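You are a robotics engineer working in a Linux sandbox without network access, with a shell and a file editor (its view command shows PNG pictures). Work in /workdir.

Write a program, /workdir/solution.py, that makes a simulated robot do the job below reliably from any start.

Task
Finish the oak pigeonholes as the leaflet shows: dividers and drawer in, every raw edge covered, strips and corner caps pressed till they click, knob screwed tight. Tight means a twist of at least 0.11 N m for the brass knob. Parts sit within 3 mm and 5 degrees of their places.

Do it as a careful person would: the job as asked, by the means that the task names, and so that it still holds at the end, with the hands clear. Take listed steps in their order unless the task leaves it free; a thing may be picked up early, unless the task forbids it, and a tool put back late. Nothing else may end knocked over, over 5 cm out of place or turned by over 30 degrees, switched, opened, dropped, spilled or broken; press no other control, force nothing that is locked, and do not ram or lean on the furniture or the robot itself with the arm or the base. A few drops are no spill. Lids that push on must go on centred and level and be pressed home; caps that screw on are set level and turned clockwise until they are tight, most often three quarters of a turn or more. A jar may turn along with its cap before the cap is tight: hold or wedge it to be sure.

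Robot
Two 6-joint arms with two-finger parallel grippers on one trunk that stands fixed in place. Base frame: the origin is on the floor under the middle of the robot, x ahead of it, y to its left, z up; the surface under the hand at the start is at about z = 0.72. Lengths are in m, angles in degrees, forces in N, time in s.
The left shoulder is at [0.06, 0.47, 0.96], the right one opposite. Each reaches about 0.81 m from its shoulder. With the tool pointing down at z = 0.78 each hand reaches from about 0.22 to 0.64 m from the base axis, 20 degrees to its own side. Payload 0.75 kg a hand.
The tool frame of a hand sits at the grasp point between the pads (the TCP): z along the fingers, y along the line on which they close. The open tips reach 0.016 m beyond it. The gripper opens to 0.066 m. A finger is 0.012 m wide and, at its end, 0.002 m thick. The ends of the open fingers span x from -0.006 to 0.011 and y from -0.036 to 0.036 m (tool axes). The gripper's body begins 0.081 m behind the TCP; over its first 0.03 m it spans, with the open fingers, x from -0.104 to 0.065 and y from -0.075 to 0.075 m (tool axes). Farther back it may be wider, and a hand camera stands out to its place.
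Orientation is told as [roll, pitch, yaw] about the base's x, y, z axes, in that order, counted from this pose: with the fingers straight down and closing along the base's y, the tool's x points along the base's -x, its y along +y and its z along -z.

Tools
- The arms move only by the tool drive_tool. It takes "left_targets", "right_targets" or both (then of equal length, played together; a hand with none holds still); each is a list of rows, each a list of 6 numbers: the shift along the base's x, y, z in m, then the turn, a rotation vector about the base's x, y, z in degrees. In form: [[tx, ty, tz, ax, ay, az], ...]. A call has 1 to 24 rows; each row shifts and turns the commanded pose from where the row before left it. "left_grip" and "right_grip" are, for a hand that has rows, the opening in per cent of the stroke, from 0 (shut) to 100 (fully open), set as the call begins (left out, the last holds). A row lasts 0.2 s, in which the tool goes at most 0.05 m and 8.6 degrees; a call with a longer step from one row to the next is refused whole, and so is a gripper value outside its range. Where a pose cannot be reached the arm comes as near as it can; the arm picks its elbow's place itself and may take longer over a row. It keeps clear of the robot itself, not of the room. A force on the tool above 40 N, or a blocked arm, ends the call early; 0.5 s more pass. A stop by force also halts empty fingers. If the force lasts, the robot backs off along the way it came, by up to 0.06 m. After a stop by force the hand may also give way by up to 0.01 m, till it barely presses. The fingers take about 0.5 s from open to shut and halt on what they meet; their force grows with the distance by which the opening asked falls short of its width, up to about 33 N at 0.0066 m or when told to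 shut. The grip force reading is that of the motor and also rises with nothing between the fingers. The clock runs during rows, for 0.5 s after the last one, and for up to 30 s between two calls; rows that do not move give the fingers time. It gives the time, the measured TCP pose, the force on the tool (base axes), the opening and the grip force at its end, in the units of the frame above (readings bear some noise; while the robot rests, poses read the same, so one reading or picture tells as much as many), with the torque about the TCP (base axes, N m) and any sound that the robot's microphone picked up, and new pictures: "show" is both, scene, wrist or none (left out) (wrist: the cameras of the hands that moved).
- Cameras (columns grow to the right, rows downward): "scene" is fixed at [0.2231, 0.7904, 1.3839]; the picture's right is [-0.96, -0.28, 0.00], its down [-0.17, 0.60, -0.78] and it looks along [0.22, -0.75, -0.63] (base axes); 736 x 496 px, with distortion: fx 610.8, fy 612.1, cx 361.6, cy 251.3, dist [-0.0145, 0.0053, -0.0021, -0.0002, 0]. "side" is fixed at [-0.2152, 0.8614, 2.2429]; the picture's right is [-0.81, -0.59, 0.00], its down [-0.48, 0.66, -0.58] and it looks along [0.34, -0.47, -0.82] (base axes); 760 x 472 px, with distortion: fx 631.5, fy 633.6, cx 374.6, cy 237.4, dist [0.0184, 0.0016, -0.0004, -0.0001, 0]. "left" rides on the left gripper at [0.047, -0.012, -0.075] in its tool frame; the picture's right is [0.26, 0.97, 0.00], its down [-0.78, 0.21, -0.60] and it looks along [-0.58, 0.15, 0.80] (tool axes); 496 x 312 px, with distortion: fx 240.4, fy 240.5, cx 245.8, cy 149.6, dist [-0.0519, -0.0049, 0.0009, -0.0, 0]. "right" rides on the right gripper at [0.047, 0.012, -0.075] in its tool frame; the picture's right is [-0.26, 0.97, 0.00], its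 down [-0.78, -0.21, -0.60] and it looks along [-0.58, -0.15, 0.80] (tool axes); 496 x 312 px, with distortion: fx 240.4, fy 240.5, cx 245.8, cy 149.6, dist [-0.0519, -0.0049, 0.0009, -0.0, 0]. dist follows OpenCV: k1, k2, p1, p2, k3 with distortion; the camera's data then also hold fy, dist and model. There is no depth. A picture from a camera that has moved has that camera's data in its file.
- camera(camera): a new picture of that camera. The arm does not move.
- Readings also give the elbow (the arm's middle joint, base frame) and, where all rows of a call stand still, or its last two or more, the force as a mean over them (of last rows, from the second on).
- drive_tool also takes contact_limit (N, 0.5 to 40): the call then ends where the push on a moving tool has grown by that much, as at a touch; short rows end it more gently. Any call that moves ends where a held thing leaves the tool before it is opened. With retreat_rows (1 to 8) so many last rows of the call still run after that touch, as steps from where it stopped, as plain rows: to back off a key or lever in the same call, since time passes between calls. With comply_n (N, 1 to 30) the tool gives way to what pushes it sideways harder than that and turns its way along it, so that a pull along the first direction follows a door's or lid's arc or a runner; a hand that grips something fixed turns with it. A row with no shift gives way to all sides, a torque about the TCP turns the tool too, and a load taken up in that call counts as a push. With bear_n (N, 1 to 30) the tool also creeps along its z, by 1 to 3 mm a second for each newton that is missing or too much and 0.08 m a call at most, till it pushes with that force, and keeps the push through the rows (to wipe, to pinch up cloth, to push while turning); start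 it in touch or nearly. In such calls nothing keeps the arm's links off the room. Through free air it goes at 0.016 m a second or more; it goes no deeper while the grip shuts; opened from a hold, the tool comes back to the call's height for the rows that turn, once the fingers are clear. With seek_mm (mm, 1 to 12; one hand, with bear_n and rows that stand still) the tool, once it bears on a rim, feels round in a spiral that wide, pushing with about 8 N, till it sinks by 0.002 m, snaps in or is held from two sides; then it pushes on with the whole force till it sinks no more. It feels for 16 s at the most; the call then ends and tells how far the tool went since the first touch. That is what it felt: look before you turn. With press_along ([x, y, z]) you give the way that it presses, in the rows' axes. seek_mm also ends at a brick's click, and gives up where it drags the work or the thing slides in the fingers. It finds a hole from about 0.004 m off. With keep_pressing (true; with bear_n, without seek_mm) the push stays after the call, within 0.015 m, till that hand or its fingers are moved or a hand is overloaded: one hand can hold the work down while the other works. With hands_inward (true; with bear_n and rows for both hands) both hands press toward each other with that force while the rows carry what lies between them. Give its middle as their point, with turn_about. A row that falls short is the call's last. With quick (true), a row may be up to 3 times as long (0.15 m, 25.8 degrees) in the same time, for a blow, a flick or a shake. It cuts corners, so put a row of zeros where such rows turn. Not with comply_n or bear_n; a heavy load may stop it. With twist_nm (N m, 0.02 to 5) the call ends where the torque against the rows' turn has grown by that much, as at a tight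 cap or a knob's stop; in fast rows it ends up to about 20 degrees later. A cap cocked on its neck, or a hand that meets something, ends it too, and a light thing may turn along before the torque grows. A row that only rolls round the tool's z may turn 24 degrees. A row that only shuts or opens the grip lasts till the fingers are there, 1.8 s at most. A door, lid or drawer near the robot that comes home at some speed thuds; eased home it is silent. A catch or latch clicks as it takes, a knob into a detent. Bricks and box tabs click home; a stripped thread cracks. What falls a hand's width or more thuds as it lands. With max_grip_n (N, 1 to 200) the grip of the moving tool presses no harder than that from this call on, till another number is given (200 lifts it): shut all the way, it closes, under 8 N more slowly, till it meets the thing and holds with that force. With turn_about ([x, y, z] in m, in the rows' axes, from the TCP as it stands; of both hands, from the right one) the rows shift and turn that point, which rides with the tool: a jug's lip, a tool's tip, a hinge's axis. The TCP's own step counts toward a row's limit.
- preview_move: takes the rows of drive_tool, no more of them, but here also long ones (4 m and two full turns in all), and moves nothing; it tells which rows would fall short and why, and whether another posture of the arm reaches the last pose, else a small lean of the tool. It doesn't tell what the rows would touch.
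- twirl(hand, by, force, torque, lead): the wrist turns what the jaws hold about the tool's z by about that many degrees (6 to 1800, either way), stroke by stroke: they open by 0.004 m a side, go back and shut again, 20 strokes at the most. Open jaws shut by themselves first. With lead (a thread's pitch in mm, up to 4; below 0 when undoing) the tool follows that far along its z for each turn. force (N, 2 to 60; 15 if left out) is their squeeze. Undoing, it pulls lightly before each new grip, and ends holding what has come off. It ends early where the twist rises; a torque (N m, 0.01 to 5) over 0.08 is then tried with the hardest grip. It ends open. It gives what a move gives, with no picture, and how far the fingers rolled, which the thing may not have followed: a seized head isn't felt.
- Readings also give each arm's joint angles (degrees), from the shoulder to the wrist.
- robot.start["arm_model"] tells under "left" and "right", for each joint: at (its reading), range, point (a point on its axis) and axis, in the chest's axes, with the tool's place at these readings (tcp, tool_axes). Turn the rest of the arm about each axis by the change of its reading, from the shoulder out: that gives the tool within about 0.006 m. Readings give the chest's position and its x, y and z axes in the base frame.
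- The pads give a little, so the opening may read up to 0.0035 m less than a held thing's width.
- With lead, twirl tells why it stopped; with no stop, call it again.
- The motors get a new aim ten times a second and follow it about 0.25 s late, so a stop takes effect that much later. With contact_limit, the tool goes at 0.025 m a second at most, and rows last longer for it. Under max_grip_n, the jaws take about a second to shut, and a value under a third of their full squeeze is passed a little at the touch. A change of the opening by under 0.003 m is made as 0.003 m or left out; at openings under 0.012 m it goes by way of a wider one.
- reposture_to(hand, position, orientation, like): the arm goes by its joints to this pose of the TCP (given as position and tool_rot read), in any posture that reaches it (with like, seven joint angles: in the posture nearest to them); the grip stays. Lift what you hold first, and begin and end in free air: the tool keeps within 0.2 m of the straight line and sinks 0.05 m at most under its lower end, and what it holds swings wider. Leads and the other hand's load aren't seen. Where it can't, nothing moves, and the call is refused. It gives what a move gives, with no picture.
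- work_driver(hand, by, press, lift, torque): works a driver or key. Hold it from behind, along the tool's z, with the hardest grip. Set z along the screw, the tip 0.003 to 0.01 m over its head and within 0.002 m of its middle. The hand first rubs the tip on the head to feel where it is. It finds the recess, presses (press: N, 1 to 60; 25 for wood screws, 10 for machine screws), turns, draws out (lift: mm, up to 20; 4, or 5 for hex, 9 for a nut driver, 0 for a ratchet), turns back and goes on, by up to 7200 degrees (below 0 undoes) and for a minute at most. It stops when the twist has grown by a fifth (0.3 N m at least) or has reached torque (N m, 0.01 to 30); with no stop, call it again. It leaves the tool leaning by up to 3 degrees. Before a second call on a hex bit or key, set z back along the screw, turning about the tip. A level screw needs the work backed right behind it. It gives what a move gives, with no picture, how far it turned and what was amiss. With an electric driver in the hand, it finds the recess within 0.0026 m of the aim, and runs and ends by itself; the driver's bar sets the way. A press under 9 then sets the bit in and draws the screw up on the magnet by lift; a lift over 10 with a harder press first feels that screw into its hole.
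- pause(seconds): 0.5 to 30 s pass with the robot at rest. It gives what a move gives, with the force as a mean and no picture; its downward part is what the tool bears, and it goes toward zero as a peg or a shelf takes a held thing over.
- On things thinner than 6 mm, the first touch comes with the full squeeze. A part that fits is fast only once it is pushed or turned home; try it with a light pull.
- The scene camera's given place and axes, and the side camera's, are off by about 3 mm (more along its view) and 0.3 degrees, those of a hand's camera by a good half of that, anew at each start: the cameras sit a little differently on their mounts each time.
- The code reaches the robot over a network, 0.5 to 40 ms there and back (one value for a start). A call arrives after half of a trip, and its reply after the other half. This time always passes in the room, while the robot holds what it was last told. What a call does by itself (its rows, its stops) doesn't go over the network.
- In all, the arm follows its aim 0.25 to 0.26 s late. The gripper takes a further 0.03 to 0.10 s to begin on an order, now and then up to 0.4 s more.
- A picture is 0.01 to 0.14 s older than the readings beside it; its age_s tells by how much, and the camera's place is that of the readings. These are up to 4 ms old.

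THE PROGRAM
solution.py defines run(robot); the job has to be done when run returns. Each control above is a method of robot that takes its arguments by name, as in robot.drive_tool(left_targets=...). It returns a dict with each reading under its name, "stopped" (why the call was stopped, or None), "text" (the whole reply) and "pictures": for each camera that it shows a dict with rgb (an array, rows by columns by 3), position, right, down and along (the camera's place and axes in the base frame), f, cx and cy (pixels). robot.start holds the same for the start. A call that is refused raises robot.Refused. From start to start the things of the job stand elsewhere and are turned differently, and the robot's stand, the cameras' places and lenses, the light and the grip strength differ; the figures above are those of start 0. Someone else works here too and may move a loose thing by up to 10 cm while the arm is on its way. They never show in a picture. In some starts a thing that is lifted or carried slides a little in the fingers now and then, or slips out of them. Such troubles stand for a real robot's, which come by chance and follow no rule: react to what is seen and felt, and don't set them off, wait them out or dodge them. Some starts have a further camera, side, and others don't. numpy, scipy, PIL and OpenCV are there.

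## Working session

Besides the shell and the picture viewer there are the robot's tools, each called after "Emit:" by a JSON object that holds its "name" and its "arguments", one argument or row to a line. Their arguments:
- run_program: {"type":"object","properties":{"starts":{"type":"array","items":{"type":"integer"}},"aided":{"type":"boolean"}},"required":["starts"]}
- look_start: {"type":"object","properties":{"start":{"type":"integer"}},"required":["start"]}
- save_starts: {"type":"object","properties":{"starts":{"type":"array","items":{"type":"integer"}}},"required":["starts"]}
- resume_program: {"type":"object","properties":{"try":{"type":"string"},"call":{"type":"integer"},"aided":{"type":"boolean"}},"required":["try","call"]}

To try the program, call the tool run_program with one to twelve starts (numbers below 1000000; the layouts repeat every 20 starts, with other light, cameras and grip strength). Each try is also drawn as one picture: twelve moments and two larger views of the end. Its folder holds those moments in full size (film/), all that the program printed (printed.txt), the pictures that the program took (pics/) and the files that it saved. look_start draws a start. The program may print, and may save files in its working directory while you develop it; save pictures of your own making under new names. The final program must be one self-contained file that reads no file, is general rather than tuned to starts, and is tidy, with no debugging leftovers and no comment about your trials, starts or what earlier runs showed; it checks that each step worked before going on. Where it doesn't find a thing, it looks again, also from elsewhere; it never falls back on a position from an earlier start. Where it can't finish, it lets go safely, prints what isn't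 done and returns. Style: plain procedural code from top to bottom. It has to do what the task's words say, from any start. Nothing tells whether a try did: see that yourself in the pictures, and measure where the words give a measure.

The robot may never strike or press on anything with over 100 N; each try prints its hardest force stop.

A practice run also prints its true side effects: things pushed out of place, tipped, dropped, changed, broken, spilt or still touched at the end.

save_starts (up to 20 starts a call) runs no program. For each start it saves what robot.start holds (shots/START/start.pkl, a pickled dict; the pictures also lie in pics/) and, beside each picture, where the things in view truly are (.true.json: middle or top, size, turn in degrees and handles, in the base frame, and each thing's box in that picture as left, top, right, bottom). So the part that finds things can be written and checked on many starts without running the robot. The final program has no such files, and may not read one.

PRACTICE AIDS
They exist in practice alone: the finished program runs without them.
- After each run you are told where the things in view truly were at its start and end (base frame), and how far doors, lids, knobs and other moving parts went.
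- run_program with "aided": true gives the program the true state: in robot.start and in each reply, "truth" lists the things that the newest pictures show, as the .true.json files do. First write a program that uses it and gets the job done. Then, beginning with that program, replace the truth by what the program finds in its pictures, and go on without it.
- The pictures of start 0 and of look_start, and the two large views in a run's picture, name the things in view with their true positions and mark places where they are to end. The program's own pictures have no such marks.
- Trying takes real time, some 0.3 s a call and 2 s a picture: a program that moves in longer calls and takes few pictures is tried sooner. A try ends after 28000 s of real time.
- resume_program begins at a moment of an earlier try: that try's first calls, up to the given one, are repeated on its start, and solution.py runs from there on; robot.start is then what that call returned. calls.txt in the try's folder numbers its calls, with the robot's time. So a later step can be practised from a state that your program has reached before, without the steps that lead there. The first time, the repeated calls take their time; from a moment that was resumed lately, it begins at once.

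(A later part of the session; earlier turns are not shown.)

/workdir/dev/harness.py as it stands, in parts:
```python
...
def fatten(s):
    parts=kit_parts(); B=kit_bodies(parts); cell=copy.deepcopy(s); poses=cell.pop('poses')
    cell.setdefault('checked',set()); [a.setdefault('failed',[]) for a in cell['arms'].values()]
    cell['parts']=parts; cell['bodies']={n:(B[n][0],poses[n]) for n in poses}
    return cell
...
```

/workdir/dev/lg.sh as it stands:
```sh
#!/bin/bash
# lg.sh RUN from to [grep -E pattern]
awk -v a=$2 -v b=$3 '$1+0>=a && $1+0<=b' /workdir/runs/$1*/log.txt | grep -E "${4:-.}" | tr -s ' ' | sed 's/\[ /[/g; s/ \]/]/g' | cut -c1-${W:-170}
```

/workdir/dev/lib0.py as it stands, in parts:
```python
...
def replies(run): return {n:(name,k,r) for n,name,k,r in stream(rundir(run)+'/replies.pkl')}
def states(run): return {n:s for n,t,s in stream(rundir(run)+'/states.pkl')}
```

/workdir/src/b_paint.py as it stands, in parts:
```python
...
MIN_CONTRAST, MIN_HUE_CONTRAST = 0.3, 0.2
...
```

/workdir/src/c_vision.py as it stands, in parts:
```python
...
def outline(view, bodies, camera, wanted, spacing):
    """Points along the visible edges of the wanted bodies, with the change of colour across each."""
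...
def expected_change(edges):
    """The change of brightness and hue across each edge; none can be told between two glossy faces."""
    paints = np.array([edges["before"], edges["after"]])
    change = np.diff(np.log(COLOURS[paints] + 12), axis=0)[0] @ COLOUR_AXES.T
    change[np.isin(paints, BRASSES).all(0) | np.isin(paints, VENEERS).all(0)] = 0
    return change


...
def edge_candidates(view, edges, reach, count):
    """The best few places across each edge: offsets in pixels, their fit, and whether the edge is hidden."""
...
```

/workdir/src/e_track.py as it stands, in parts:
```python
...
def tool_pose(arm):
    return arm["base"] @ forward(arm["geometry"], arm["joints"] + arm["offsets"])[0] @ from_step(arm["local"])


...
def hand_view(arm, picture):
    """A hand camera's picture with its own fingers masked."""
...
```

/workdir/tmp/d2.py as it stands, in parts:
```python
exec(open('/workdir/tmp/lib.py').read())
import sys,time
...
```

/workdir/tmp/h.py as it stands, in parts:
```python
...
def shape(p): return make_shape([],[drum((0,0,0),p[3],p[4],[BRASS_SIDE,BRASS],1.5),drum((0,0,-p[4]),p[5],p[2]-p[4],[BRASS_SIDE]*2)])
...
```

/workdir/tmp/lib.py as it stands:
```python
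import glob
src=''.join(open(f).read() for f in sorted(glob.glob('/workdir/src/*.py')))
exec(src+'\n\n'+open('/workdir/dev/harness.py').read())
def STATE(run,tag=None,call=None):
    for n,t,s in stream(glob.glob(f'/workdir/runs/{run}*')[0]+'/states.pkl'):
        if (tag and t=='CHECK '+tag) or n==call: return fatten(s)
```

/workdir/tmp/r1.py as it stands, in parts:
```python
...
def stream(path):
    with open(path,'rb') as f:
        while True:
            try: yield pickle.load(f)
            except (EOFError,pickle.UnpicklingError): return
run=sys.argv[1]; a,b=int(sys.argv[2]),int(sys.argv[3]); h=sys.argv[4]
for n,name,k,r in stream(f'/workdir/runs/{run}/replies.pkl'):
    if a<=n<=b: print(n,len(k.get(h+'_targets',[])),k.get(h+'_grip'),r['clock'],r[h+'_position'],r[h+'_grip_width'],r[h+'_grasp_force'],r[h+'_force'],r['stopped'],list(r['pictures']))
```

```bash
cd /workdir; cat src/c_vision.py src/b_paint.py; sed -n 1,169p src/e_track.py
```

```text
# ---------------------------------------------------------------- pictures

def read_picture(picture):
    """What the matching needs of a picture: lens, stated pose, colours, the robot's own pixels."""
    rgb = np.asarray(picture["rgb"], np.float32)
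    soft = cv2.GaussianBlur(rgb, (0, 0), 1.3)
    red, blue = soft[..., 0], soft[..., 2]
    robot = ((red < 75) & (red - blue < 0.30 * red + 2.5)).astype(np.uint8)
    robot = cv2.morphologyEx(robot, cv2.MORPH_OPEN, np.ones((5, 5), np.uint8))
    stated = np.eye(4)
    stated[:3, :3] = Rotation.from_matrix(np.array([picture[k] for k in ("right", "down", "along")]).T).as_matrix()
    stated[:3, 3] = np.array(picture["position"]) * 1000
    return {"rgb": rgb, "stated": stated, "size": np.array(rgb.shape[1::-1]),
            "robot": cv2.dilate(robot, np.ones((3, 3), np.uint8)).astype(np.float32),
            "f": np.array([picture["f"], picture.get("fy", picture["f"])]),
            "centre": np.array([picture["cx"], picture["cy"]]),
            "dist": np.array(picture.get("dist", np.zeros(5)), float)}


def distort(view, xy):
    k1, k2, p1, p2, k3 = view["dist"]
    x, y = xy[..., 0], xy[..., 1]
    r2 = np.minimum(x * x + y * y, 3.0)
    gain = 1 + r2 * (k1 + r2 * (k2 + r2 * k3))
    return np.stack([x * gain + 2 * p1 * x * y + p2 * (r2 + 2 * x * x),
                     y * gain + 2 * p2 * x * y + p1 * (r2 + 2 * y * y)], -1)


def project(view, points):
    """Pixels of points that are given in the camera's frame."""
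    return distort(view, points[..., :2] / np.maximum(points[..., 2:], 1.0)) * view["f"] + view["centre"]


def rays_of(view, pixels):
    wanted = (pixels - view["centre"]) / view["f"]
    xy = wanted.copy()
    for _ in range(7):
        xy += wanted - distort(view, xy)
    return np.concatenate([xy, np.ones_like(xy[..., :1])], -1)


def sample(image, pixels):
    flat = np.asarray(pixels, np.float32).reshape(len(pixels), -1, 2)
    out = [cv2.remap(image, part[..., 0], part[..., 1], cv2.INTER_LINEAR, borderMode=cv2.BORDER_REPLICATE)
           for part in np.array_split(flat, len(flat) // 30000 + 1)]
    return np.concatenate(out).reshape(pixels.shape[:-1] + image.shape[2:])


def in_frame(view, pixels, margin):
    return np.all((pixels > margin) & (pixels < view["size"] - 1 - margin), -1)


# ---------------------------------------------------------------- drawing the kit

def slabs(origin, inverse, lo, hi):
    a, b = (lo - origin) * inverse, (hi - origin) * inverse
    return np.minimum(a, b), np.maximum(a, b)


def cast(bodies, camera, rays):
    """Depth and paint that each ray of the camera meets first, and the index of that body."""
    depth = np.full(len(rays), 1e9)
    paint = np.full(len(rays), NOTHING)
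    owner = np.full(len(rays), -1)
    for index, (shape, T) in enumerate(bodies.values()):
        local = inv(T) @ camera
        origin, way = local[:3, 3], rays @ local[:3, :3].T
        inverse = 1 / np.where(np.abs(way) < 1e-9, 1e-9, way)
        for lo, hi, paints, cuts, _ in shape["blocks"]:
            near, far = slabs(origin, inverse, lo, hi)
            enter, leave = near.max(1), far.min(1)
            hit = np.flatnonzero((enter < leave) & (enter > 0) & (enter < depth))
            if not len(hit):
                continue
            enter, leave, met = enter[hit], leave[hit], paints[near[hit].argmax(1)]
            for cut_lo, cut_hi, cut_paints in cuts:
                near, far = slabs(origin, inverse[hit], cut_lo, cut_hi)
                inside = (near.max(1) < enter + 1e-4) & (far.min(1) > enter)
                enter = np.where(inside, far.min(1), enter)
                met = np.where(inside, cut_paints[far.argmin(1)], met)
            good = (enter < leave - 1e-4) & (enter < depth[hit])
            depth[hit[good]], paint[hit[good]], owner[hit[good]] = enter[good], met[good], index
        for top, radius, height, paints, _ in shape["drums"]:
            off, square = origin - top, np.sum(way[:, :2] ** 2, 1) + 1e-12
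            middle = -way[:, :2] @ off[:2] / square
            half = np.sqrt(np.maximum(middle ** 2 - (off[:2] @ off[:2] - radius ** 2) / square, 0))
            near, far = slabs(off[2], inverse[:, 2], -height - 1e-3, 0.0)
            enter = np.maximum(middle - half, near)
            good = (enter < np.minimum(middle + half, far)) & (enter > 0) & (enter < depth + 0.3)
            depth[good], owner[good] = enter[good], index
            paint[good] = np.where(middle - half > near, *paints)[good]
    return depth, paint, owner


def outline(view, bodies, camera, wanted, spacing):
    """Points along the visible edges of the wanted bodies, with the change of colour across each."""
    found = []
    for name in wanted:
        index, (shape, T) = list(bodies).index(name), bodies[name]
        to_camera = inv(camera) @ T
        points = apply(to_camera, shape["points"])
        pixels = project(view, points)
        along = project(view, points + shape["steps"] @ to_camera[:3, :3].T) - pixels
        length = np.hypot(*along.T) + 1e-9
        chosen = shape["lottery"] < length / spacing
        ids = np.flatnonzero(chosen & (points[:, 2] > 15) & in_frame(view, pixels, 2))
        along = along[ids] / length[ids, None]
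        found.append((np.full(len(ids), index), ids, points[ids], pixels[ids], along[:, ::-1] * [1, -1],
                      apply(to_camera, shape["points"][ids] - rounding(shape, ids, inv(to_camera)[:3, 3]))))
    body, ids, sharp, pixels, normal, points = (np.concatenate(column) for column in zip(*found))
    probes = pixels + np.array([-0.35, 0.35, -1.6, 1.6])[:, None, None] * normal
    depth, paint, owner = (a.reshape(4, -1) for a in cast(bodies, camera, rays_of(view, probes.reshape(-1, 2))))
    slack = 1.0 + 0.012 * sharp[:, 2]
    own = (owner[:2] == body) & (np.abs(depth[:2] - sharp[:, 2]) < slack)
    seen = own.any(0) & (depth[:2].min(0) > sharp[:, 2] - 2 * slack) & (paint[0] != paint[1])
    seen &= (paint[2] == paint[0]) & (paint[3] == paint[1]) & (paint[:2] != ROBOT).all(0)
    edges = {"body": body, "id": ids, "point": points, "normal": normal, "before": paint[0], "after": paint[1],
             "pixel": project(view, points)}
    return {key: value[seen] for key, value in edges.items()}


def rounding(shape, ids, eye):
    """How far the visible line of a rounded edge lies inside the sharp corner."""
    a, b = shape["faces"][ids, 0], shape["faces"][ids, 1]
    to_eye = eye - shape["points"][ids]
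    ea, eb = np.sum(to_eye * a, 1, keepdims=True), np.sum(to_eye * b, 1, keepdims=True)
    way = np.where(ea * eb < 0, np.abs(eb) * a + np.abs(ea) * b, a + b)
    way /= np.linalg.norm(way, axis=1, keepdims=True) + 1e-9
    return shape["radii"][ids, None] * (a + b - way)


# ---------------------------------------------------------------- matching edges

def expected_change(edges):
    """The change of brightness and hue across each edge; none can be told between two glossy faces."""
    paints = np.array([edges["before"], edges["after"]])
    change = np.diff(np.log(COLOURS[paints] + 12), axis=0)[0] @ COLOUR_AXES.T
    change[np.isin(paints, BRASSES).all(0) | np.isin(paints, VENEERS).all(0)] = 0
    return change


def likeness(change, expected):
    """How well the changes of colour seen along each line agree with the one expected there (0 to 1)."""
    size = np.linalg.norm(expected, axis=1)[:, None] + 1e-9
    along = np.maximum(np.einsum("nsk,nk->ns", change, expected) / size, 0)
    agreement = along / (np.linalg.norm(change, axis=2) + 1e-6)
    return np.tanh(along / (0.45 * size + 0.1)) * agreement ** 2 * (size > MIN_HUE_CONTRAST)


def edge_profiles(view, edges, reach):
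    """How well each step across each edge fits the colours that should meet there (0 to 1)."""
    steps = np.arange(-reach - 1.5, reach + 1.6, 0.5)
    normal = edges["normal"][:, None]
    line = edges["pixel"][:, None] + steps[:, None] * normal
    tangent = normal[..., ::-1] * [1, -1]
    colour = sum(sample(view["rgb"], line + k * tangent) for k in (-1.5, -0.5, 0.5, 1.5)) / 4
    colour = ndimage.gaussian_filter1d(colour, 1.0, axis=1)
    before, after = colour[:, :-6], colour[:, 6:]
    change, expected = (np.log(after + 12) - np.log(before + 12)) @ COLOUR_AXES.T, expected_change(edges)
    # Shadows and gloss can reverse the change of brightness, but leave that of hue.
    fit = np.maximum(likeness(change, expected), 0.9 * likeness(change * (0.15, 1, 1), expected * (0, 1, 1)))
    slope = np.linalg.norm(colour[:, 4:-2] - colour[:, 2:-4], axis=2)
    blind = (sample(view["robot"], line) > 0) | ~in_frame(view, line, 1)
    blind = ndimage.maximum_filter1d(blind, 7, axis=1)[:, 3:-3]
    return steps[3:-3], np.where(blind, 0, fit), slope, blind


def edge_candidates(view, edges, reach, count):
    """The best few places across each edge: offsets in pixels, their fit, and whether the edge is hidden."""
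    steps, fit, slope, blind = edge_profiles(view, edges, reach)
    left, mid, right = slope[:, :-2], slope[:, 1:-1], slope[:, 2:]
    score = np.where((mid > left) & (mid >= right), fit[:, 1:-1], 0)
    offset = steps[1:-1] + 0.25 * np.clip((left - right) / np.minimum(left + right - 2 * mid, -1e-6), -1, 1)
    best = np.argsort(-score, 1)[:, :count]
    return np.take_along_axis(offset, best, 1), np.take_along_axis(score, best, 1), blind[:, len(steps) // 2]


def edge_jacobian(view, edges, frame):
    """Pixels that each edge moves across itself per step of a frame (given in the camera's) that carries it."""
    points = edges["point"]
    pull = np.stack([np.sum((project(view, points + 0.01 * axis) - edges["pixel"]) * edges["normal"], 1) / 0.01
                     for axis in np.eye(3)], 1) @ frame[:3, :3]
    return np.c_[pull, np.radians(np.cross(apply(inv(frame), points), pull))]


def solve_edges(jacobian, offsets, scores, mean, prior, search):
    """The step that lays most edges on candidates, and the information gained."""
    values, vectors = np.linalg.eigh(prior)
    root = vectors * np.sqrt(np.maximum(values, 0))
    J, offsets = jacobian @ root, offsets - (jacobian @ mean)[:, None]
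    sway = np.sqrt(np.mean(np.sum(J * J, 1)))
    starts = np.linalg.lstsq(root, -mean, rcond=1e-6)[0][None]
    widths = [1.2, 0.8, 0.6, 0.6]
    if search:
        starts = np.r_[starts, np.random.default_rng(0).normal(size=(search, len(mean)))]
        widths = list(np.geomspace(max(0.3 * sway, 1.5), 0.8, 9)) + [0.6]
    for width in widths:
        miss = offsets - (starts @ J.T)[..., None]
        near = scores * np.exp(-0.5 * (miss / width) ** 2)
        merit = EDGE_WORTH * near.max(2).sum(1) - 0.5 * np.sum(starts ** 2, 1)
        keep = np.argsort(-merit)[:max(12, len(starts) // 4)]
        share = near[keep] / (near[keep].sum(2, keepdims=True) + 0.25) * scores * EDGE_WORTH / width ** 2
        weight = share.sum(2)
        H = (J.T * weight[:, None]) @ J + np.eye(len(mean))
        starts = np.linalg.solve(H, ((share * offsets).sum(2) @ J)[..., None])[..., 0]
    return mean + root @ starts[0], (jacobian.T * weight[0]) @ jacobian


def match(view, bodies, camera, wanted, frame, prior, carried):
    """Corrects a frame (given in the kit's) so that the wanted bodies' edges fit the picture.

    The frame carries the camera or the wanted bodies.  Gives the step in that
    frame, the information on it, and how many edge points fit and are in view.
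    """
    total = np.eye(4)
    rounds = [(True, 8.0), (True, 6.0), (False, 4.0), (False, 4.0)]
    for number, (search, spacing) in enumerate(rounds):
        motion = frame @ total @ inv(frame)
        eye = motion @ camera if carried == "camera" else camera
        placed = {name: (shape, motion @ T if carried == "bodies" and name in wanted else T)
                  for name, (shape, T) in bodies.items()}
        edges = outline(view, placed, eye, wanted, spacing)
        distinct = np.linalg.norm(expected_change(edges), axis=1) > MIN_CONTRAST
        edges = {key: value[distinct] for key, value in edges.items()}
        if len(edges["id"]) < 6:
            return np.zeros(6), np.zeros((6, 6)), 0, 0
        jacobian = edge_jacobian(view, edges, inv(eye) @ frame @ total) * (-1 if carried == "camera" else 1)
        sway = np.sqrt(np.mean(np.sum(jacobian @ prior * jacobian, 1)))
        reach = np.ceil(np.clip(3 * sway, 4, [60, 10, 4, 4][number]))
        offsets, scores, hidden = edge_candidates(view, edges, reach, int(2 + reach // 12))
        tries = int(np.clip(8 * sway ** 1.5, 20, 600) if number == 0 else 20) if search else 0
        step, info = solve_edges(jacobian, offsets, scores, -to_step(total), prior, tries)
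        total = total @ from_step(step)
    fits = ((np.abs(offsets - (jacobian @ step)[:, None]) < 1.0) & (scores > 0.3)).any(1)
    return to_step(total), info, int(fits.sum()), int(np.sum(~hidden | fits))


# ---------------------------------------------------------------- paints and shapes

(NOTHING, ROBOT, TABLE, BOARD, BOARD_SIDE, BRACKET, REST, OAK, RAW, RAW_SIDE, SLOT, HOLE, WHITE, LABEL,
 STRIP, STRIP_SIDE, BRASS, BRASS_SIDE, FRONT, GREY, INSIDE) = range(21)
COLOURS = np.array([(133, 114, 90), (30, 28, 26), (124, 89, 59), (131, 98, 66), (101, 70, 43), (117, 83, 54),
                    (46, 30, 16), (68, 44, 26), (181, 139, 93), (112, 80, 50), (90, 62, 36), (38, 22, 10),
                    (184, 160, 137), (209, 171, 102), (105, 67, 42), (54, 32, 15), (139, 92, 24), (103, 60, 10),
                    (92, 62, 40), (135, 112, 93), (74, 62, 50)], float)
COLOUR_AXES = np.array([(0.33, 0.34, 0.33), (2.0, -2.0, 0.0), (0.5, 0.5, -1.0)])
BRASSES, VENEERS = (BRASS, BRASS_SIDE), (STRIP, STRIP_SIDE)
MIN_CONTRAST, MIN_HUE_CONTRAST = 0.3, 0.2
EDGE_WORTH = 0.5


def block(a, b, paints, cuts=(), radius=0.0):
    """A box between two corners, with the paints of its x, y and z faces and the boxes cut out of it."""
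    cuts = [(np.minimum(p, q), np.maximum(p, q), np.array(inner)) for p, q, inner in cuts]
    return np.minimum(a, b), np.maximum(a, b), np.array(paints), cuts, radius


def drum(top, radius, height, paints, rounded=0.0):
    """An upright cylinder under the middle of its top, with the paints of its wall and its top."""
    return np.array(top, float), radius, height, paints, rounded


def box_lines(corners, radius):
    for axis in range(3):
        u, v = (axis + 1) % 3, (axis + 2) % 3
        length = corners[1, axis] - corners[0, axis]
        if not 2 * radius + 1 < length < 2000:
            continue
        count = int(length / 1.5) + 1
        for i, j in ((0, 0), (0, 1), (1, 0), (1, 1)):
            points = np.zeros((count, 3))
            points[:, u], points[:, v] = corners[i, u], corners[j, v]
            points[:, axis] = corners[0, axis] + radius + (np.arange(count) + 0.5) / count * (length - 2 * radius)
            faces = [np.eye(3)[u] * (2 * i - 1), np.eye(3)[v] * (2 * j - 1)]
            yield (points, np.tile(np.eye(3)[axis] * length / count, (count, 1)), np.tile(faces, (count, 1, 1)),
                   np.full(count, radius))


def drum_lines(top, radius, height, _, rounded):
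    angle = np.arange(48) * np.pi / 24
    out, up = np.c_[np.cos(angle), np.sin(angle), 0 * angle], np.tile([0.0, 0.0, 1.0], (48, 1))
    for drop, way in {0: 1, height: -1}.items():
        yield (top + radius * out - drop * up, np.cross(up, out) * radius * np.pi / 24, np.stack([out, way * up], 1),
               np.full(48, rounded))
    for drop in np.arange(rounded + 0.75, height - rounded, 1.5):
        yield top + radius * out - drop * up, up, np.stack([out, out], 1), np.zeros(48)


def make_shape(blocks, drums=(), solids=None):
    """A rigid shape of blocks and drums, with points along all its edges and the boxes that a hand must avoid."""
    if solids is None:
        solids = [one[:2] for one in blocks] + [(top - (r, r, h), top + (r, r, 0)) for top, r, h, _, _ in drums if h]
    boxes = {}
    for lo, hi, _, cuts, radius in blocks:
        boxes[tuple(lo), tuple(hi)] = radius
        boxes.update({(tuple(p), tuple(q)): 0.0 for p, q, _ in cuts})
    lines = [line for corners, radius in boxes.items() for line in box_lines(np.array(corners, float), radius)]
    lines += [line for one in drums for line in drum_lines(*one)]
    points, steps, faces, radii = (np.concatenate(column) for column in zip(*lines))
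    return {"blocks": blocks, "drums": drums, "points": points, "steps": steps, "faces": faces, "radii": radii,
            "lottery": np.arange(len(points)) * 0.618034 % 1, "solids": [np.sort(box, 0) for box in solids]}


# ---------------------------------------------------------------- where the hands really are

BASE, OFFSETS, MOUNT, LOCAL = (slice(i, i + 6) for i in range(0, 24, 6))
LOCAL_SPREAD = spread(0.6, 0.6, 0.6, 0.14, 0.14, 0.14)
SLACKER = spread(1.6, 1, 2, 0.8, 4, 1.2)
FINGER_HULLS = [np.array([(-1.5, 0, 16), (8.3, 0, 16), (8.3, 2, 16), (-1.5, 2, 16), (-28, 7, -60), (-28, 30, -60),
                          (22, 6, -50), (22, 30, -50)], float),
                np.array([(x, y, z) for x, z in ((20, -44), (31, -52), (31, -66), (0, -66)) for y in (7, 30)], float)]
FINGER_LINES = np.array([[(-2.64, 0.22, 12), (-19.39, 4.78, -35)], [(9.03, 3.45, 12), (18.52, 23.6, -35)]])
TIP, TIP_EDGE = np.array([3.4, 0.0, 15.8]), np.array([8.5, 0.0, 15.8])


def new_arm(start, hand):
    """An arm's readings, and the errors that lie between them and its true pose in the kit's frame."""
    geometry, tool = arm_geometry(start, hand), read_tool(start, hand)
    joints = inverse(geometry, tool, np.array(start[hand + "_joint angles"])[JOINTS])[0]
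    cov = spread(6, 6, 6, 0.4, 0.4, 0.4, 0.5, 0.7, 0.9, 2, 2, 1.5, 1.2, 1.2, 1.8, 0.2, 0.2, 0.2, 0, 0, 0, 0, 0, 0)
    cov[LOCAL, LOCAL] = LOCAL_SPREAD
    return {"hand": hand, "geometry": geometry, "joints": joints, "width": start[hand + "_grip_width"] * 1000,
            "base": pose(), "offsets": np.zeros(6), "local": np.zeros(6), "cov": cov,
            "mount": inv(tool) @ read_picture(start["pictures"][hand])["stated"],
            "aim": forward(geometry, joints + droop(geometry, joints))[0], "slack": np.zeros(6),
            "target": None, "force": np.zeros(3), "held": None, "grasp": pose(), "grasped": pose(), "play": None,
            "failed": []}


def tool_pose(arm):
    return arm["base"] @ forward(arm["geometry"], arm["joints"] + arm["offsets"])[0] @ from_step(arm["local"])


def joints_for(arm, target, near):
    """The joint readings at which the tool truly has this pose, and by how much they miss it."""
    wanted = inv(arm["base"]) @ target @ inv(from_step(arm["local"]))
    joints, miss = inverse(arm["geometry"], wanted, near + arm["offsets"])
    return joints - arm["offsets"], miss


def take_readings(cell, reply):
    """Follows both arms to their new readings; what was learnt for one spot fades as a hand leaves it."""
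    cell["reply"] = reply
    heard = str(reply.get("heard") or "")
    cell["clicks"] += heard.count("snap") - heard.count("pop")
    for hand, arm in cell["arms"].items():
        tool = read_tool(reply, hand)
        moved = gap(tool, forward(arm["geometry"], arm["joints"])[0])
        kept = np.exp(-np.linalg.norm(moved[:3]) / 250 - np.linalg.norm(moved[3:]) / 60 - 0.01)
        arm["joints"] = inverse(arm["geometry"], tool, np.array(reply[hand + "_joint angles"])[JOINTS])[0]
        arm["width"] = reply[hand + "_grip_width"] * 1000
        arm["local"] *= kept
        arm["cov"][LOCAL] *= kept
        arm["cov"][:, LOCAL] *= kept
        arm["cov"][LOCAL, LOCAL] += (1 - kept ** 2) * LOCAL_SPREAD
        if arm["held"]:
            place_body(cell, arm["held"], tool_pose(arm) @ arm["grasp"])


def place_body(cell, name, T):
    cell["bodies"][name] = (cell["bodies"][name][0], T)


def without(bodies, name):
    return {other: body for other, body in bodies.items() if other != name}


def camera_errors(arm):
    """How each of the arm's errors moves its camera, as a step in the camera's frame."""
    T, J, _ = forward(arm["geometry"], arm["joints"] + arm["offsets"])
    from_tool = step_map(inv(arm["mount"]))
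    in_tool = np.r_[T[:3, :3].T @ J[:3], T[:3, :3].T @ J[3:]]
    return np.c_[step_map(inv(tool_pose(arm) @ arm["mount"])), from_tool @ in_tool, np.eye(6), from_tool]


def correct_arm(arm, H, step, info):
    """Spreads a measured step over the arm's errors (a Kalman update)."""
    cov, prior = arm["cov"], H @ arm["cov"] @ H.T
    info = np.linalg.solve(np.eye(6) + info @ spread(0.15, 0.15, 0.15, 0.05, 0.05, 0.05), info)
    change = cov @ H.T @ np.linalg.solve(prior, step)
    cov -= cov @ H.T @ np.linalg.solve(np.eye(6) + info @ prior, info) @ H @ cov
    arm["cov"] = (cov + cov.T) / 2
    arm["base"] = from_step(change[BASE]) @ arm["base"]
    arm["offsets"] += change[OFFSETS]
    arm["mount"] = arm["mount"] @ from_step(change[MOUNT])
    arm["local"] += change[LOCAL]


def finger_points(arm, points, side):
    """Points of one finger in the camera's frame."""
    return apply(inv(arm["mount"]), (points + (0, arm["width"] / 2, 0)) * (1, side, 1))


def hand_view(arm, picture):
    """A hand camera's picture with its own fingers masked."""
    view = read_picture(picture)
    fingers = np.zeros(view["robot"].shape, np.uint8)
    for side in (-1, 1):
        for hull in FINGER_HULLS:
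            mixes = np.linspace(hull[:, None], hull[None], 5).reshape(-1, 3)
            pixels = project(view, finger_points(arm, mixes, side))
            cv2.fillConvexPoly(fingers, cv2.convexHull(np.round(pixels).astype(np.int32)), 1)
    fingers = cv2.dilate(fingers, np.ones((3, 3), np.uint8))
    return {**view, "hand": arm["hand"], "robot": np.maximum(view["robot"], fingers)}


def calibrate_mount(arm, picture):
    """Finds how the camera sits on the hand from the outline of the fingers."""
    view = read_picture(picture)
    view["robot"][:] = 0
    for reach, tries in ((14, 60), (4, 0)):
        points, normals = [], []
        for side in (-1, 1):
            middle = project(view, finger_points(arm, FINGER_LINES.mean((0, 1)), side))
            for ends in FINGER_LINES:
                line = finger_points(arm, np.linspace(*ends, 30), side)
                pixels = project(view, line)
                normal = np.gradient(pixels, axis=0)[:, ::-1] * (1, -1)
                normal *= np.sign(normal[15] @ (pixels[15] - middle)) / np.hypot(*normal.T)[:, None]
                points.append(line)
                normals.append(normal)
        points = np.concatenate(points)
        edges = {"point": points, "pixel": project(view, points), "normal": np.concatenate(normals),
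                 "before": np.full(len(points), ROBOT), "after": np.full(len(points), TABLE)}
        offsets, scores, _ = edge_candidates(view, edges, reach, 3)
        step, info = solve_edges(-edge_jacobian(view, edges, pose()), offsets, scores, np.zeros(6),
                                 arm["cov"][MOUNT, MOUNT], tries)
        arm["mount"] = arm["mount"] @ from_step(step)
    correct_arm(arm, np.eye(24)[MOUNT], np.zeros(6), info / 4)


def locate_hand(cell, arm, view, wanted):
    """Corrects the arm's pose from a picture of things whose poses are known; tells whether they fitted."""
    H = camera_errors(arm)
    camera = tool_pose(arm) @ arm["mount"]
    step, info, fitted, shown = match(view, cell["bodies"], camera, wanted, camera, H @ arm["cov"] @ H.T, "camera")
    good = fitted > max(30, 0.45 * shown)
    if good:
        correct_arm(arm, H, step, info)
    NOTE("hand", arm["hand"], step, fitted, shown, "" if good else "BAD")
    return good


def fit_held(cell, arm, view, grasp, prior):
    """The grasp near a given one at which the held part fits a hand's view, and how many edge points fit and show."""
    tool, name, viewer = tool_pose(arm), arm["held"], cell["arms"][view["hand"]]
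    place_body(cell, name, tool @ grasp)
    camera = tool_pose(viewer) @ viewer["mount"]
    step, _, fitted, shown = match(view, cell["bodies"], camera, [name], tool @ pose(*TIP), prior, "bodies")
    return pose(*TIP) @ from_step(step) @ pose(*-TIP) @ grasp, fitted, shown


def locate_held(cell, arm, view):
    """Corrects where the held part sits in the fingers; it may have slid down or swung round in them."""
    down = -tool_pose(arm)[2, :3] * (1, 0, 1)
    slack = np.outer(np.r_[4 * down, 0, 0, 0], np.r_[4 * down, 0, 0, 0]) + arm["play"] * SLACKER
    near = fit_held(cell, arm, view, arm["grasped"], arm["play"])
    far = fit_held(cell, arm, view, arm["grasped"], slack)
    if max(near[1], far[1]) < 0.5 * near[2] and cell["parts"][arm["held"]]["depths"][0] > 12:
        starts = (pose(*TIP + fall * down, 0, swing) @ pose(*-TIP)
                  for fall, swing in product(range(-7, 29, 7), (-10, 0, 10)))
        far = max((fit_held(cell, arm, view, start @ arm["grasped"], slack) for start in starts),
                  key=lambda fit: fit[1])
    slid = far[1] > max(near[1] + np.clip(0.4 * far[2], 12, 22), 0.5 * far[2])
    NOTE("held", to_step(pose(*-TIP) @ near[0] @ inv(arm["grasped"]) @ pose(*TIP)), *near[1:], "| far", to_step(pose(*-TIP) @ far[0] @ inv(arm["grasped"]) @ pose(*TIP)), *far[1:], "SLID" if slid else "")
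    if slid:
        arm["grasp"] = arm["grasped"] = far[0]
    elif near[1] > 0.35 * near[2]:
        arm["grasp"] = near[0]
    place_body(cell, arm["held"], tool_pose(arm) @ arm["grasp"])
```

```bash
cd /workdir; cat > tmp/d4.py <<'EOF'
exec(open('/workdir/tmp/lib.py').read())
import sys
def overlay(run,call,name,hand='left'):
    d=glob.glob(f'/workdir/runs/{run}*')[0]
    cell=[fatten(s) for n,t,s in stream(d+'/states.pkl') if n==call][0]
    r=[r for n,nm,k,r in stream(d+'/replies.pkl') if n==call][0]
    arm=cell['arms'][hand]; view=hand_view(arm,r['pictures'][hand]); cam=tool_pose(arm)@arm['mount']
    e=outline(view,cell['bodies'],cam,[name],4.0)
    k=np.linalg.norm(expected_change(e),axis=1)>MIN_CONTRAST; e={a:b[k] for a,b in e.items()}
    off,sc,hid=edge_candidates(view,e,4,2); fits=((np.abs(off)<1)&(sc>0.3)).any(1)
    img=np.clip(view['rgb']*1.5,0,255).astype(np.uint8); img=cv2.resize(img,None,fx=3,fy=3,interpolation=cv2.INTER_CUBIC)
    for p,f,h in zip(e['pixel'],fits,hid):
        cv2.circle(img,tuple(np.round(p*3+1).astype(int)),2,(0,255,0) if f else (0,0,255) if h else (255,0,0),-1)
    lo=np.maximum(e['pixel'].min(0)*3-60,0).astype(int); 
    import collections
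    print(run,call,collections.Counter((min(a,b),max(a,b),bool(f)) for a,b,f,h in zip(e['before'].tolist(),e['after'].tolist(),fits,hid) if f or not h))
    return img[lo[1]:lo[1]+560,lo[0]:lo[0]+560]
ims=[overlay(*a) for a in [('045_start102',20,'drawer'),('045_start105',16,'drawer'),('045_start106',96,'drawer')]]
ims=[np.pad(i,((0,560-i.shape[0]),(0,560-i.shape[1]),(0,0))) for i in ims]
cv2.imwrite('tmp/z.png',np.hstack(ims)[...,::-1])
EOF
OMP_NUM_THREADS=1 python3 tmp/d4.py; sed -n 1,67p src/c_wsearch.py
```

```text
045_start102 20 Counter({(3, 18, False): 63, (3, 18, True): 21, (11, 18, True): 9})
045_start105 16 Counter({(3, 18, False): 63, (3, 18, True): 22, (11, 18, True): 10})
045_start106 96 Counter({(3, 18, False): 38, (11, 18, True): 9, (3, 18, True): 8, (8, 18, True): 5})


# ---------------------------------------------------------------- searching

def top_view(view, camera, centre, half, scale):
    """The picture's changes of colour along x and y on the level plane through the centre."""
    steps = np.arange(-half, half + 1) * scale
    points = apply(inv(camera), np.stack(np.broadcast_arrays(steps[None], steps[:, None], 0.0), -1) + centre)
    pixels = project(view, points)
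    seen = in_frame(view, pixels, 3) & (points[..., 2] > 15) & (sample(view["robot"], pixels) == 0)
    colour = cv2.GaussianBlur(np.log(sample(view["rgb"], pixels) + 12) @ COLOUR_AXES.T, (0, 0), 1.0)
    seen = ndimage.binary_erosion(seen, iterations=2)[..., None]
    return np.gradient(colour, axis=1) * seen, np.gradient(colour, axis=0) * seen


def likely_poses(view, camera, shape, T, radius, count):
    """Level poses within a radius of T at which the outline of the shape's top shows best."""
    points, steps = shape["points"], shape["steps"]
    top = (points[:, 2] > points[:, 2].max() - 0.01) & (np.abs(steps[:, 2]) < 1e-6)
    points, steps = points[top], steps[top]
    size = np.hypot(*points[:, :2].T).max()
    scale = max(0.7, size / 70)
    own, half = int(size / scale) + 2, int((size + radius) / scale) + 2
    along_x, along_y = top_view(view, camera, T[:3, 3] + (0, 0, points[0, 2]), half, scale)
    normals = np.radians(np.arange(12) * 15)
    strengths = [np.linalg.norm(along_x * np.cos(a) + along_y * np.sin(a), axis=2) for a in normals]
    strengths = [np.tanh((one - strengths[i - 6]) / 0.05).astype(np.float32) for i, one in enumerate(strengths)]
    yaws, scores = np.arange(0, 180, np.clip(np.degrees(2.5 * scale / size), 2, 15)), []
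    for yaw in yaws:
        cells = np.round(apply(pose(yaw=yaw), points)[:, :2] / scale).astype(int) + own
        bins = np.round((np.degrees(np.arctan2(steps[:, 1], steps[:, 0])) + yaw + 90) / 15).astype(int) % 12
        score = 0
        for i in np.unique(bins):
            template = np.zeros((2 * own + 1, 2 * own + 1), np.float32)
            template[cells[bins == i, 1], cells[bins == i, 0]] = 1
            score = score + cv2.matchTemplate(strengths[i], template, cv2.TM_CCORR)
        scores.append(score)
    best, which = np.max(scores, 0), np.argmax(scores, 0)
    rows, columns = np.nonzero(best == ndimage.maximum_filter(best, int(8 / scale) | 1))
    order = np.argsort(-best[rows, columns])[:count]
    return [pose(*(T[:2, 3] + (np.array([column, row]) + own - half) * scale), T[2, 3], yaws[which[row, column]] + flip)
            for row, column in zip(rows[order], columns[order]) for flip in (0, 180)]


def find_kit(bodies, picture):
    """The kit's pose in the base frame from a fixed camera's picture, or None."""
    view = read_picture(picture)
    found, most = None, 250
    for kit in likely_poses(view, view["stated"], bodies["carcass"][0], pose(450, 0, TABLE_TOP + 18), 250, 5):
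        for prior in (spread(5, 5, 6, 0.3, 0.3, 1.5), spread(2, 2, 3, 0.2, 0.2, 0.5)):
            camera = inv(kit) @ view["stated"]
            step, _, fitted, shown = match(view, bodies, camera, list(bodies), pose(), prior, "camera")
            kit = kit @ inv(from_step(step))
            NOTE("kit", to_step(kit), fitted, shown)
            if fitted < 0.4 * shown:
                break
        if fitted > max(most, 0.55 * shown):
            found, most = kit, fitted
            if fitted > 0.7 * shown:
                break
    return found


def fit_body(bodies, view, camera, name, T, prior):
    """The pose near T at which a body fits the picture best, and how many of its edge points fit and are in view."""
    step, _, fitted, shown = match(view, {**bodies, name: (bodies[name][0], T)}, camera, [name], T, prior, "bodies")
    return T @ from_step(step), fitted, shown
```

View /workdir/tmp/z.png

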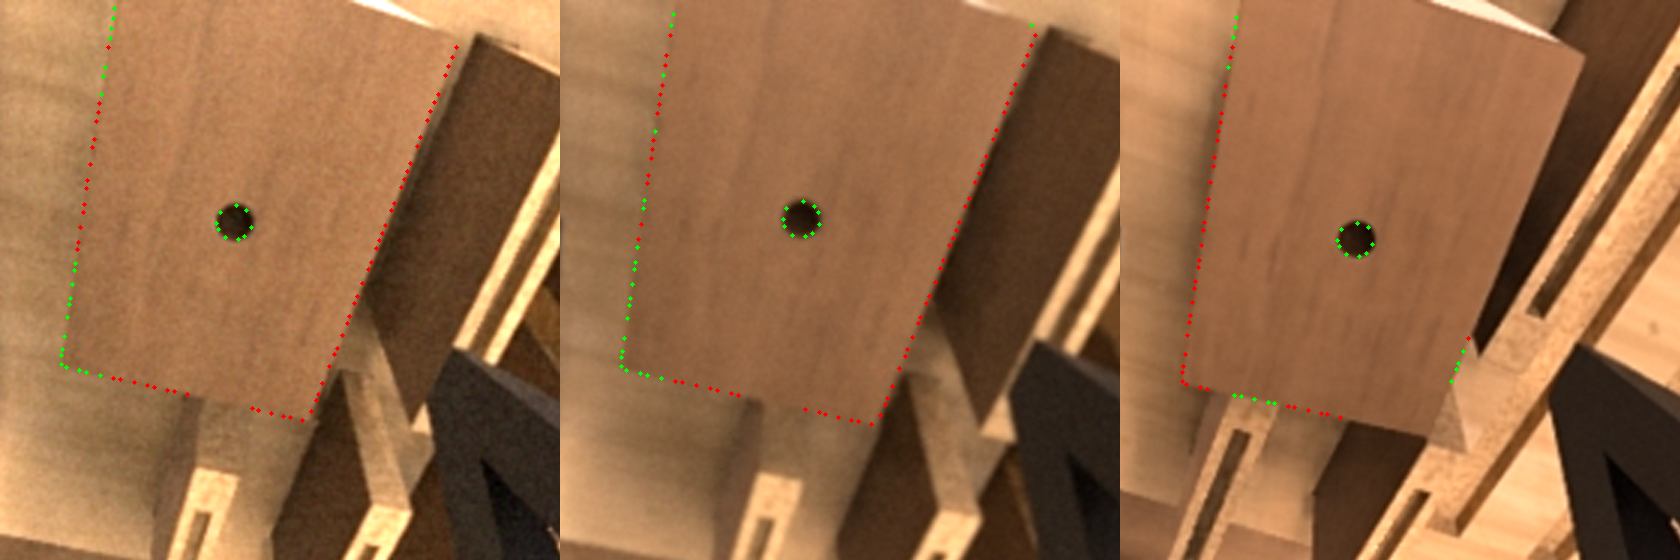

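```bash
cd /workdir; W=190 dev/lg.sh 045_start69 200 345 'PLAN|grip|held|level|entered|TROUBLE|CHECK|see |\*\*\*' | head -90
```

```text
200 level right divider 8.48
202 held [-0.17 -0.05 0.11 0.23 -0.63 -0.25] 112 144 | far [-0.23 -0.08 0.18 0.25 -0.72 -0.28] 112 144 
202 entered right divider 12.41
211 == CHECK right divider clock 358.6 real 661 cpu 41
211 PLAN left divider left 1.8 [0. 0. -20.45] [0.26 0. -0.97] ('left', True)
214 see left divider [0.05 0.02 -0.01 -0. -0.01 0.11] 95 109
214 see drawer [-0.01 -0.25 0.09 0.02 -0.05 -2.22] 58 73
216 see left divider [0.01 0.01 -0.01 -0.01 -0.06 0.02] 109 130
216 see drawer [0.11 -0.17 0.05 -0.04 0. 0.08] 37 48
220 grip left divider 11.0 of 12 [-0.94 -0.35 -1.14 0.06 0.11 0.14]
223 held [-0.04 0.12 -0.02 0.38 -0.38 0.17] 99 128 | far [-0.08 0.14 -0. 0.34 -0.44 0.19] 100 129 
225 held [-0.04 0.13 0.04 0.36 -0.35 0.15] 107 128 | far [-0.09 0.16 0.1 0.29 -0.41 0.17] 108 128 
231 level left divider 1.98
234 held [0.04 0.19 0.16 0.39 2.32 0.03] 111 132 | far [0.08 0.19 0.16 0.39 2.43 0.01] 110 131 
240 level left divider 2.26
243 held [0.12 0.22 0.33 0.39 3.75 0.07] 92 120 | far [0.17 0.24 0.17 0.3 4.68 0.04] 89 113 
249 level left divider 2.47
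252 held [-0.24 0.13 -0.07 0.35 3.87 0.44] 78 109 | far [0.32 0.22 0.12 0.27 6.41 0.11] 88 112 
258 level left divider 2.5
261 held [-0.28 -0.14 0.15 1.16 2.5 0.6] 65 115 | far [0.33 0.26 0.24 0.21 7.16 0.11] 92 123 SLID
267 level left divider 2.19
270 held [0. 0.06 0.03 -0.12 2.06 0.06] 85 118 | far [0.11 0.03 -0.05 -0.07 2.37 0.02] 84 116 
276 level left divider 2.32
279 held [0.18 0.09 0.16 -0.03 3.36 -0.01] 79 116 | far [0.22 0.05 -0.04 -0.04 4.45 -0.03] 81 115 
285 level left divider 2.67
288 held [-0.17 0.08 -0.13 -0.27 3.62 0.31] 72 117 | far [0.28 0.07 0.03 -0.09 6.08 0.07] 75 110 
294 level left divider 3.06
297 held [0.14 0.14 -0.14 -0.61 2.44 0.25] 47 115 | far [0.32 0.04 -0. -0.02 7.24 0.02] 76 110 SLID
303 level left divider 1.43
304 TROUBLE the left divider doesn't go in
306 held [0.08 -0.04 -0. 0.06 1.43 -0.] 85 112 | far [0.16 -0.05 -0.06 0.07 1.64 -0.04] 84 111 
308 held [0.05 -0.08 0.02 0.15 1.45 -0.] 79 100 | far [0.13 -0.07 -0.01 0.11 1.64 -0.03] 76 96 
316 == CHECK found left divider clock 559.4 real 1061 cpu 56
316 PLAN left divider left 0.53 [0. 0. -34.45] [0.26 0. -0.97] ('left', True)
319 see left divider [-0.32 -0.98 -0.09 0. 0.01 0.18] 97 109
319 see drawer [0. 0. 0. 0. 0. 0.] 0 0
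321 see left divider [-0.08 0.23 -0.03 -0.06 0.01 0.01] 120 130
321 see drawer [0. 0. 0. 0. 0. 0.] 0 0
325 grip left divider 11.0 of 12 [-0.31 0.79 -0.51 0.28 0. 0.1]
328 held [-0.36 0.11 0.15 -0.06 -0.16 0.25] 98 133 | far [-0.49 0.17 0.29 -0.12 -0.25 0.28] 95 131 
330 held [-0.48 0.16 0.23 -0.11 -0.16 0.25] 101 136 | far [-0.61 0.24 0.39 -0.19 -0.27 0.27] 100 134 
336 level left divider 1.05
339 held [-0.42 0.13 0.26 0.15 0.21 0.13] 100 135 | far [-0.54 0.22 0.45 0.06 0.15 0.14] 102 136 
345 level left divider 7.94
```

```bash
cd /workdir; W=190 dev/lg.sh 045_start69 220 262 ; grep -h "PLAN left divider" runs/04[135]_*/log.txt | tr -s ' ' | awk '{print $5,$6,$7,$8,$9,$10,$11,$12,$13,$14}' | sed 's/left [0-9.]* /left /' | sort | uniq -c
```

```text
220 grip left divider 11.0 of 12 [-0.94 -0.35 -1.14 0.06 0.11 0.14]
221 move left [-0.33 -0.51 -1.61 -0.21 0.28 -0.07]
222 move left [-0.95 0.09 0.7 -0.36 0.28 0.14]
223 hand left [0.35 0.9 0.67 0.17 -0.11 -0.] 479 507 
223 held [-0.04 0.12 -0.02 0.38 -0.38 0.17] 99 128 | far [-0.08 0.14 -0. 0.34 -0.44 0.19] 100 129 
224 move left [1.41 0.07 1.07 -0.21 -0.21 -0.28]
225 hand left [0.04 -0.14 0.18 0.03 -0. 0.05] 486 500 
225 held [-0.04 0.13 0.04 0.36 -0.35 0.15] 107 128 | far [-0.09 0.16 0.1 0.29 -0.41 0.17] 108 128 
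226 move left [1.11 0.69 0.73 0.14 -0.18 0.21]
227 guide [-2.5 -3. -2.5 1. 1.] [-4.29 -26.71 -2.18 19.97 -4.99 0.94] [0.7, -0.7, 1.5]
228 guide [1.2 -3. -2.5 1. 1.] [-6.9 -25.9 -0.96 19.88 -4.92 0.7] [2.9, -5.7, -1.2]
229 guide [1.2 -3. -3. 0. 1.] [-1.95 -25.18 -3.86 19.97 -0.19 -0.09] [-5.3, 5.8, 3.2]
230 guide [0.8 0.8 -3.5 0. 1.] [-1.03 -29.62 -4.17 20.15 -0.3 -0.02] [6.2, -4.3, 0.7]
231 guide [0. 0.2 -5. 0. 0.] [1.8 -1.81 -2.39 -0.18 -0.55 -0.04] [-6.8, 4.1, 2.4]
231 level left divider 1.98
232 guide [0. 0. 15.] [-0.99 0.59 14.5 -0.41 0.12 0.29] [1.1, -0.6, -3.1]
233 move left [-0.17 -1.22 -0.24 -0.25 0.28 -0.16]
234 hand left [0.03 0.26 -0.09 0.1 0. 0.05] 493 518 
234 held [0.04 0.19 0.16 0.39 2.32 0.03] 111 132 | far [0.08 0.19 0.16 0.39 2.43 0.01] 110 131 
235 move left [0.68 2. -0.1 -0. -0.16 0.14]
236 guide [-3.7 -3.6 -2.5 1. 1.] [-4.06 -26.91 -2.94 19.5 -4.72 0.74] [-0.7, 1.0, 1.8]
237 guide [1.2 -3.6 -2.5 1. 1.] [-9.37 -25.22 -0.6 19.88 -4.79 1.1] [5.1, -4.9, -0.2]
238 guide [1.2 -3.6 -3. 0. 1.] [-3.23 -24.04 -4.29 20.06 0.31 0.13] [-3.6, 3.9, 2.3]
239 guide [0.8 0.8 -3.5 0. 1.] [-0.35 -29.24 -3.87 20.11 -0.29 0.27] [5.0, -4.8, 0.4]
240 guide [0. 0.2 -5. 0. 0.] [2. -1.66 -2.38 0.01 -0.17 -0.08] [-5.6, 3.9, 2.1]
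240 level left divider 2.26
241 guide [0. 0. 15.] [-0.69 0.33 14.51 -0.21 0.31 -0.16] [-0.6, 0.2, -3.7]
242 move left [-0.03 0.02 -0.25 0.15 0.39 -0.29]
243 hand left [0.05 -0.15 -0.25 -0.07 0.05 -0.04] 473 477 
243 held [0.12 0.22 0.33 0.39 3.75 0.07] 92 120 | far [0.17 0.24 0.17 0.3 4.68 0.04] 89 113 
244 move left [0.55 -0.09 0.07 -0.1 -0.15 0.09]
245 guide [-1.7 -2.2 -2.5 1. 1.] [-6.48 -27.49 -1.45 20.14 -4.9 1.06] [-0.5, -0.2, 2.5]
246 guide [1.2 -2.2 -2.5 1. 1.] [-9.57 -26.69 -1.64 20.06 -4.67 0.58] [3.7, -3.3, -2.4]
247 guide [1.2 -2.2 -3. 0. 1.] [-4.73 -26.26 -4.59 19.99 0.02 -0.02] [-5.1, 5.4, 2.6]
248 guide [0.8 0.8 -3.5 0. 1.] [0.23 -30.99 -4.94 19.98 0.05 0.18] [5.6, -4.6, -0.4]
249 guide [0. 0.2 -5. 0. 0.] [2.03 -2.94 -2.55 -0.01 -0.11 0.01] [-6.8, 3.8, 3.2]
249 level left divider 2.47
250 guide [0. 0. 15.] [-2.29 1.06 15.17 -0.12 0.18 0.16] [-0.5, 0.7, -3.8]
251 move left [-0.26 0.11 0.74 -0.36 0.06 -0.12]
252 hand left [0.03 0.02 -0.11 0. -0.01 -0.05] 450 468 
252 held [-0.24 0.13 -0.07 0.35 3.87 0.44] 78 109 | far [0.32 0.22 0.12 0.27 6.41 0.11] 88 112 
253 move left [-0.52 0.27 0.16 0.18 0.29 0.08]
254 guide [-4. -2.2 -2.5 1. 1.] [-1.64 -27.67 -2.79 20.06 -4.72 0.57] [0.4, -0.2, 2.4]
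255 guide [1.2 -2.2 -2.5 1. 1.] [-8.83 -26.72 -1.53 20.09 -4.64 1.07] [5.0, -5.2, -2.6]
256 guide [1.2 -2.2 -3. 0. 1.] [-2.86 -25.82 -4.92 20.27 0.11 0.36] [-4.8, 4.4, 1.6]
257 guide [0.8 0.8 -3.5 0. 1.] [-0.81 -30.15 -5.26 20.18 0.26 -0.] [5.6, -3.9, -1.1]
258 guide [0. 0.2 -5. 0. 0.] [1.56 -2.25 -2.55 0.49 -0.06 -0.1] [-7.7, 5.0, 4.1]
258 level left divider 2.5
259 guide [0. 0. 15.] [-0.72 0.28 15.74 -0.01 0.4 0.22] [2.5, -2.2, -2.6]
260 move left [-0.29 -0.77 0.57 0.17 -0.02 -0.03]
261 hand left [0.2 -0.18 -0.23 -0.01 0.01 -0.04] 457 475 
261 held [-0.28 -0.14 0.15 1.16 2.5 0.6] 65 115 | far [0.33 0.26 0.24 0.21 7.16 0.11] 92 123 SLID
262 move left [1.18 1.28 0.57 0.05 -0.06 0.27]
      1 ('left', 22, 0, 0, 0, 180) 4.84 ('left', 22, 0,
      1 ('left', 22, 0, 10, -5, 180) 2.12 ('left', 22, 0,
      1 ('left', 22, 0, 10, -5, 180) 2.43 ('left', 22, 0,
      1 ('left', 22, 180, 0, -10, 0) 5.72 ('left', 22, 180,
      1 ('left', 22, 180, 10, -20, 0) 5.96 ('left', 22, 180,
      1 ('left', 22, 180, 10, -20, 0) 5.97 ('left', 22, 180,
      1 ('left', 22, 180, 10, -5, 0) 3.38 ('left', 22, 180,
      1 ('left', 22, 180, 15, -10, 0) 3.85 ('left', 22, 180,
      3 ('left', 29, 180, 15, -15, 0) 4.19 ('left', 29, 180,
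      1 ('left', 29, 180, 20, -10, 0) 3.43 ('left', 29, 180,
      1 ('left', 36, 0, 15, 0, 180) 0.48 ('left', 36, 0,
      1 left [ -5.02 0. -20.45] [ 0.26 0. -0.97]
     12 left [ -5.02 0. -20.96] [ 0.17 0. -0.98]
      2 left [ -5.02 0. -21.48] [ 0.09 0. -1.
      3 left [ 0. 0. -20.45] [ 0.26 0. -0.97]
      3 left [ 0. 0. -20.96] [ 0.17 0. -0.98]
      1 left [ 0. 0. -34.45] [ 0.26 0. -0.97]
      1 left [ 15.07 -0. -27.45] [-0.26 0. -0.97] ('left',
      1 left [-10.04 0. -20.45] [ 0.26 0. -0.97] ('left',
      1 strip ('left', 6.4, 180, 15, -3, 0) 0.65 ('left', 6.4,
      1 strip ('left', 6.4, 180, 15, -3, 0) 0.66 ('left', 6.4,
      1 strip ('left', 6.4, 180, 15, 0, 0) 0.55 ('left', 6.4,
      2 strip ('left', 6.4, 180, 20, 0, 0) 0.71 ('left', 6.4,
      4 strip ('left', 6.4, 180, 20, 0, 0) 0.72 ('left', 6.4,
      1 strip ('left', 6.4, 180, 20, 0, 0) 0.73 ('left', 6.4,
      1 strip ('left', 6.4, 180, 20, 0, 0) 0.75 ('left', 6.4,
      1 strip ('right', 6.4, 0, 10, -3, 0) 3.98 ('right', 6.4,
      1 strip ('right', 6.4, 0, 10, -3, 0) 4.02 ('right', 6.4,
      1 strip ('right', 6.4, 0, 10, -3, 0) 4.05 ('right', 6.4,
      1 strip ('right', 6.4, 0, 10, 0, 0) 3.78 ('right', 6.4,
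      1 strip ('right', 6.4, 0, 10, 0, 0) 3.96 ('right', 6.4,
      3 strip ('right', 6.4, 0, 10, 0, 0) 3.97 ('right', 6.4,
      1 strip ('right', 6.4, 0, 10, 0, 0) 4.05 ('right', 6.4,
      1 strip ('right', 6.4, 0, 15, 0, 0) 4.03 ('right', 6.4,
      1 strip ('right', 6.4, 0, 15, 0, 0) 4.09 ('right', 6.4,
      1 strip left [ 3.12 -0. -4.35] [-0.34 0. -0.94]
      1 strip left [ 3.12 -0. -4.85] [-0.26 0. -0.97]
      9 strip left [-0. 0. -4.35] [-0.34 0. -0.94] ('left',
      1 strip left [-0. 0. -4.85] [-0.26 0. -0.97] ('left',
      1 strip right 3.79 [ 0. 0. -5.36] [ 0.17 0.
      1 strip right 3.94 [ 0. 0. -5.36] [ 0.17 0.
      1 strip right 3.97 [ 0. 0. -5.36] [ 0.17 0.
      2 strip right 3.99 [ 0. 0. -5.36] [ 0.17 0.
      1 strip right 4.03 [ 0. 0. -4.85] [ 0.26 0.
      1 strip right 4.03 [-3.12 0. -5.36] [ 0.17 0. -0.98]
      1 strip right 4.06 [-3.12 0. -5.36] [ 0.17 0. -0.98]
      1 strip right 4.08 [-3.12 0. -5.36] [ 0.17 0. -0.98]
      2 strip right 4.09 [-3.12 0. -5.36] [ 0.17 0. -0.98]
      1 strip right 4.25 [-3.12 0. -5.36] [ 0.17 0. -0.98]
```

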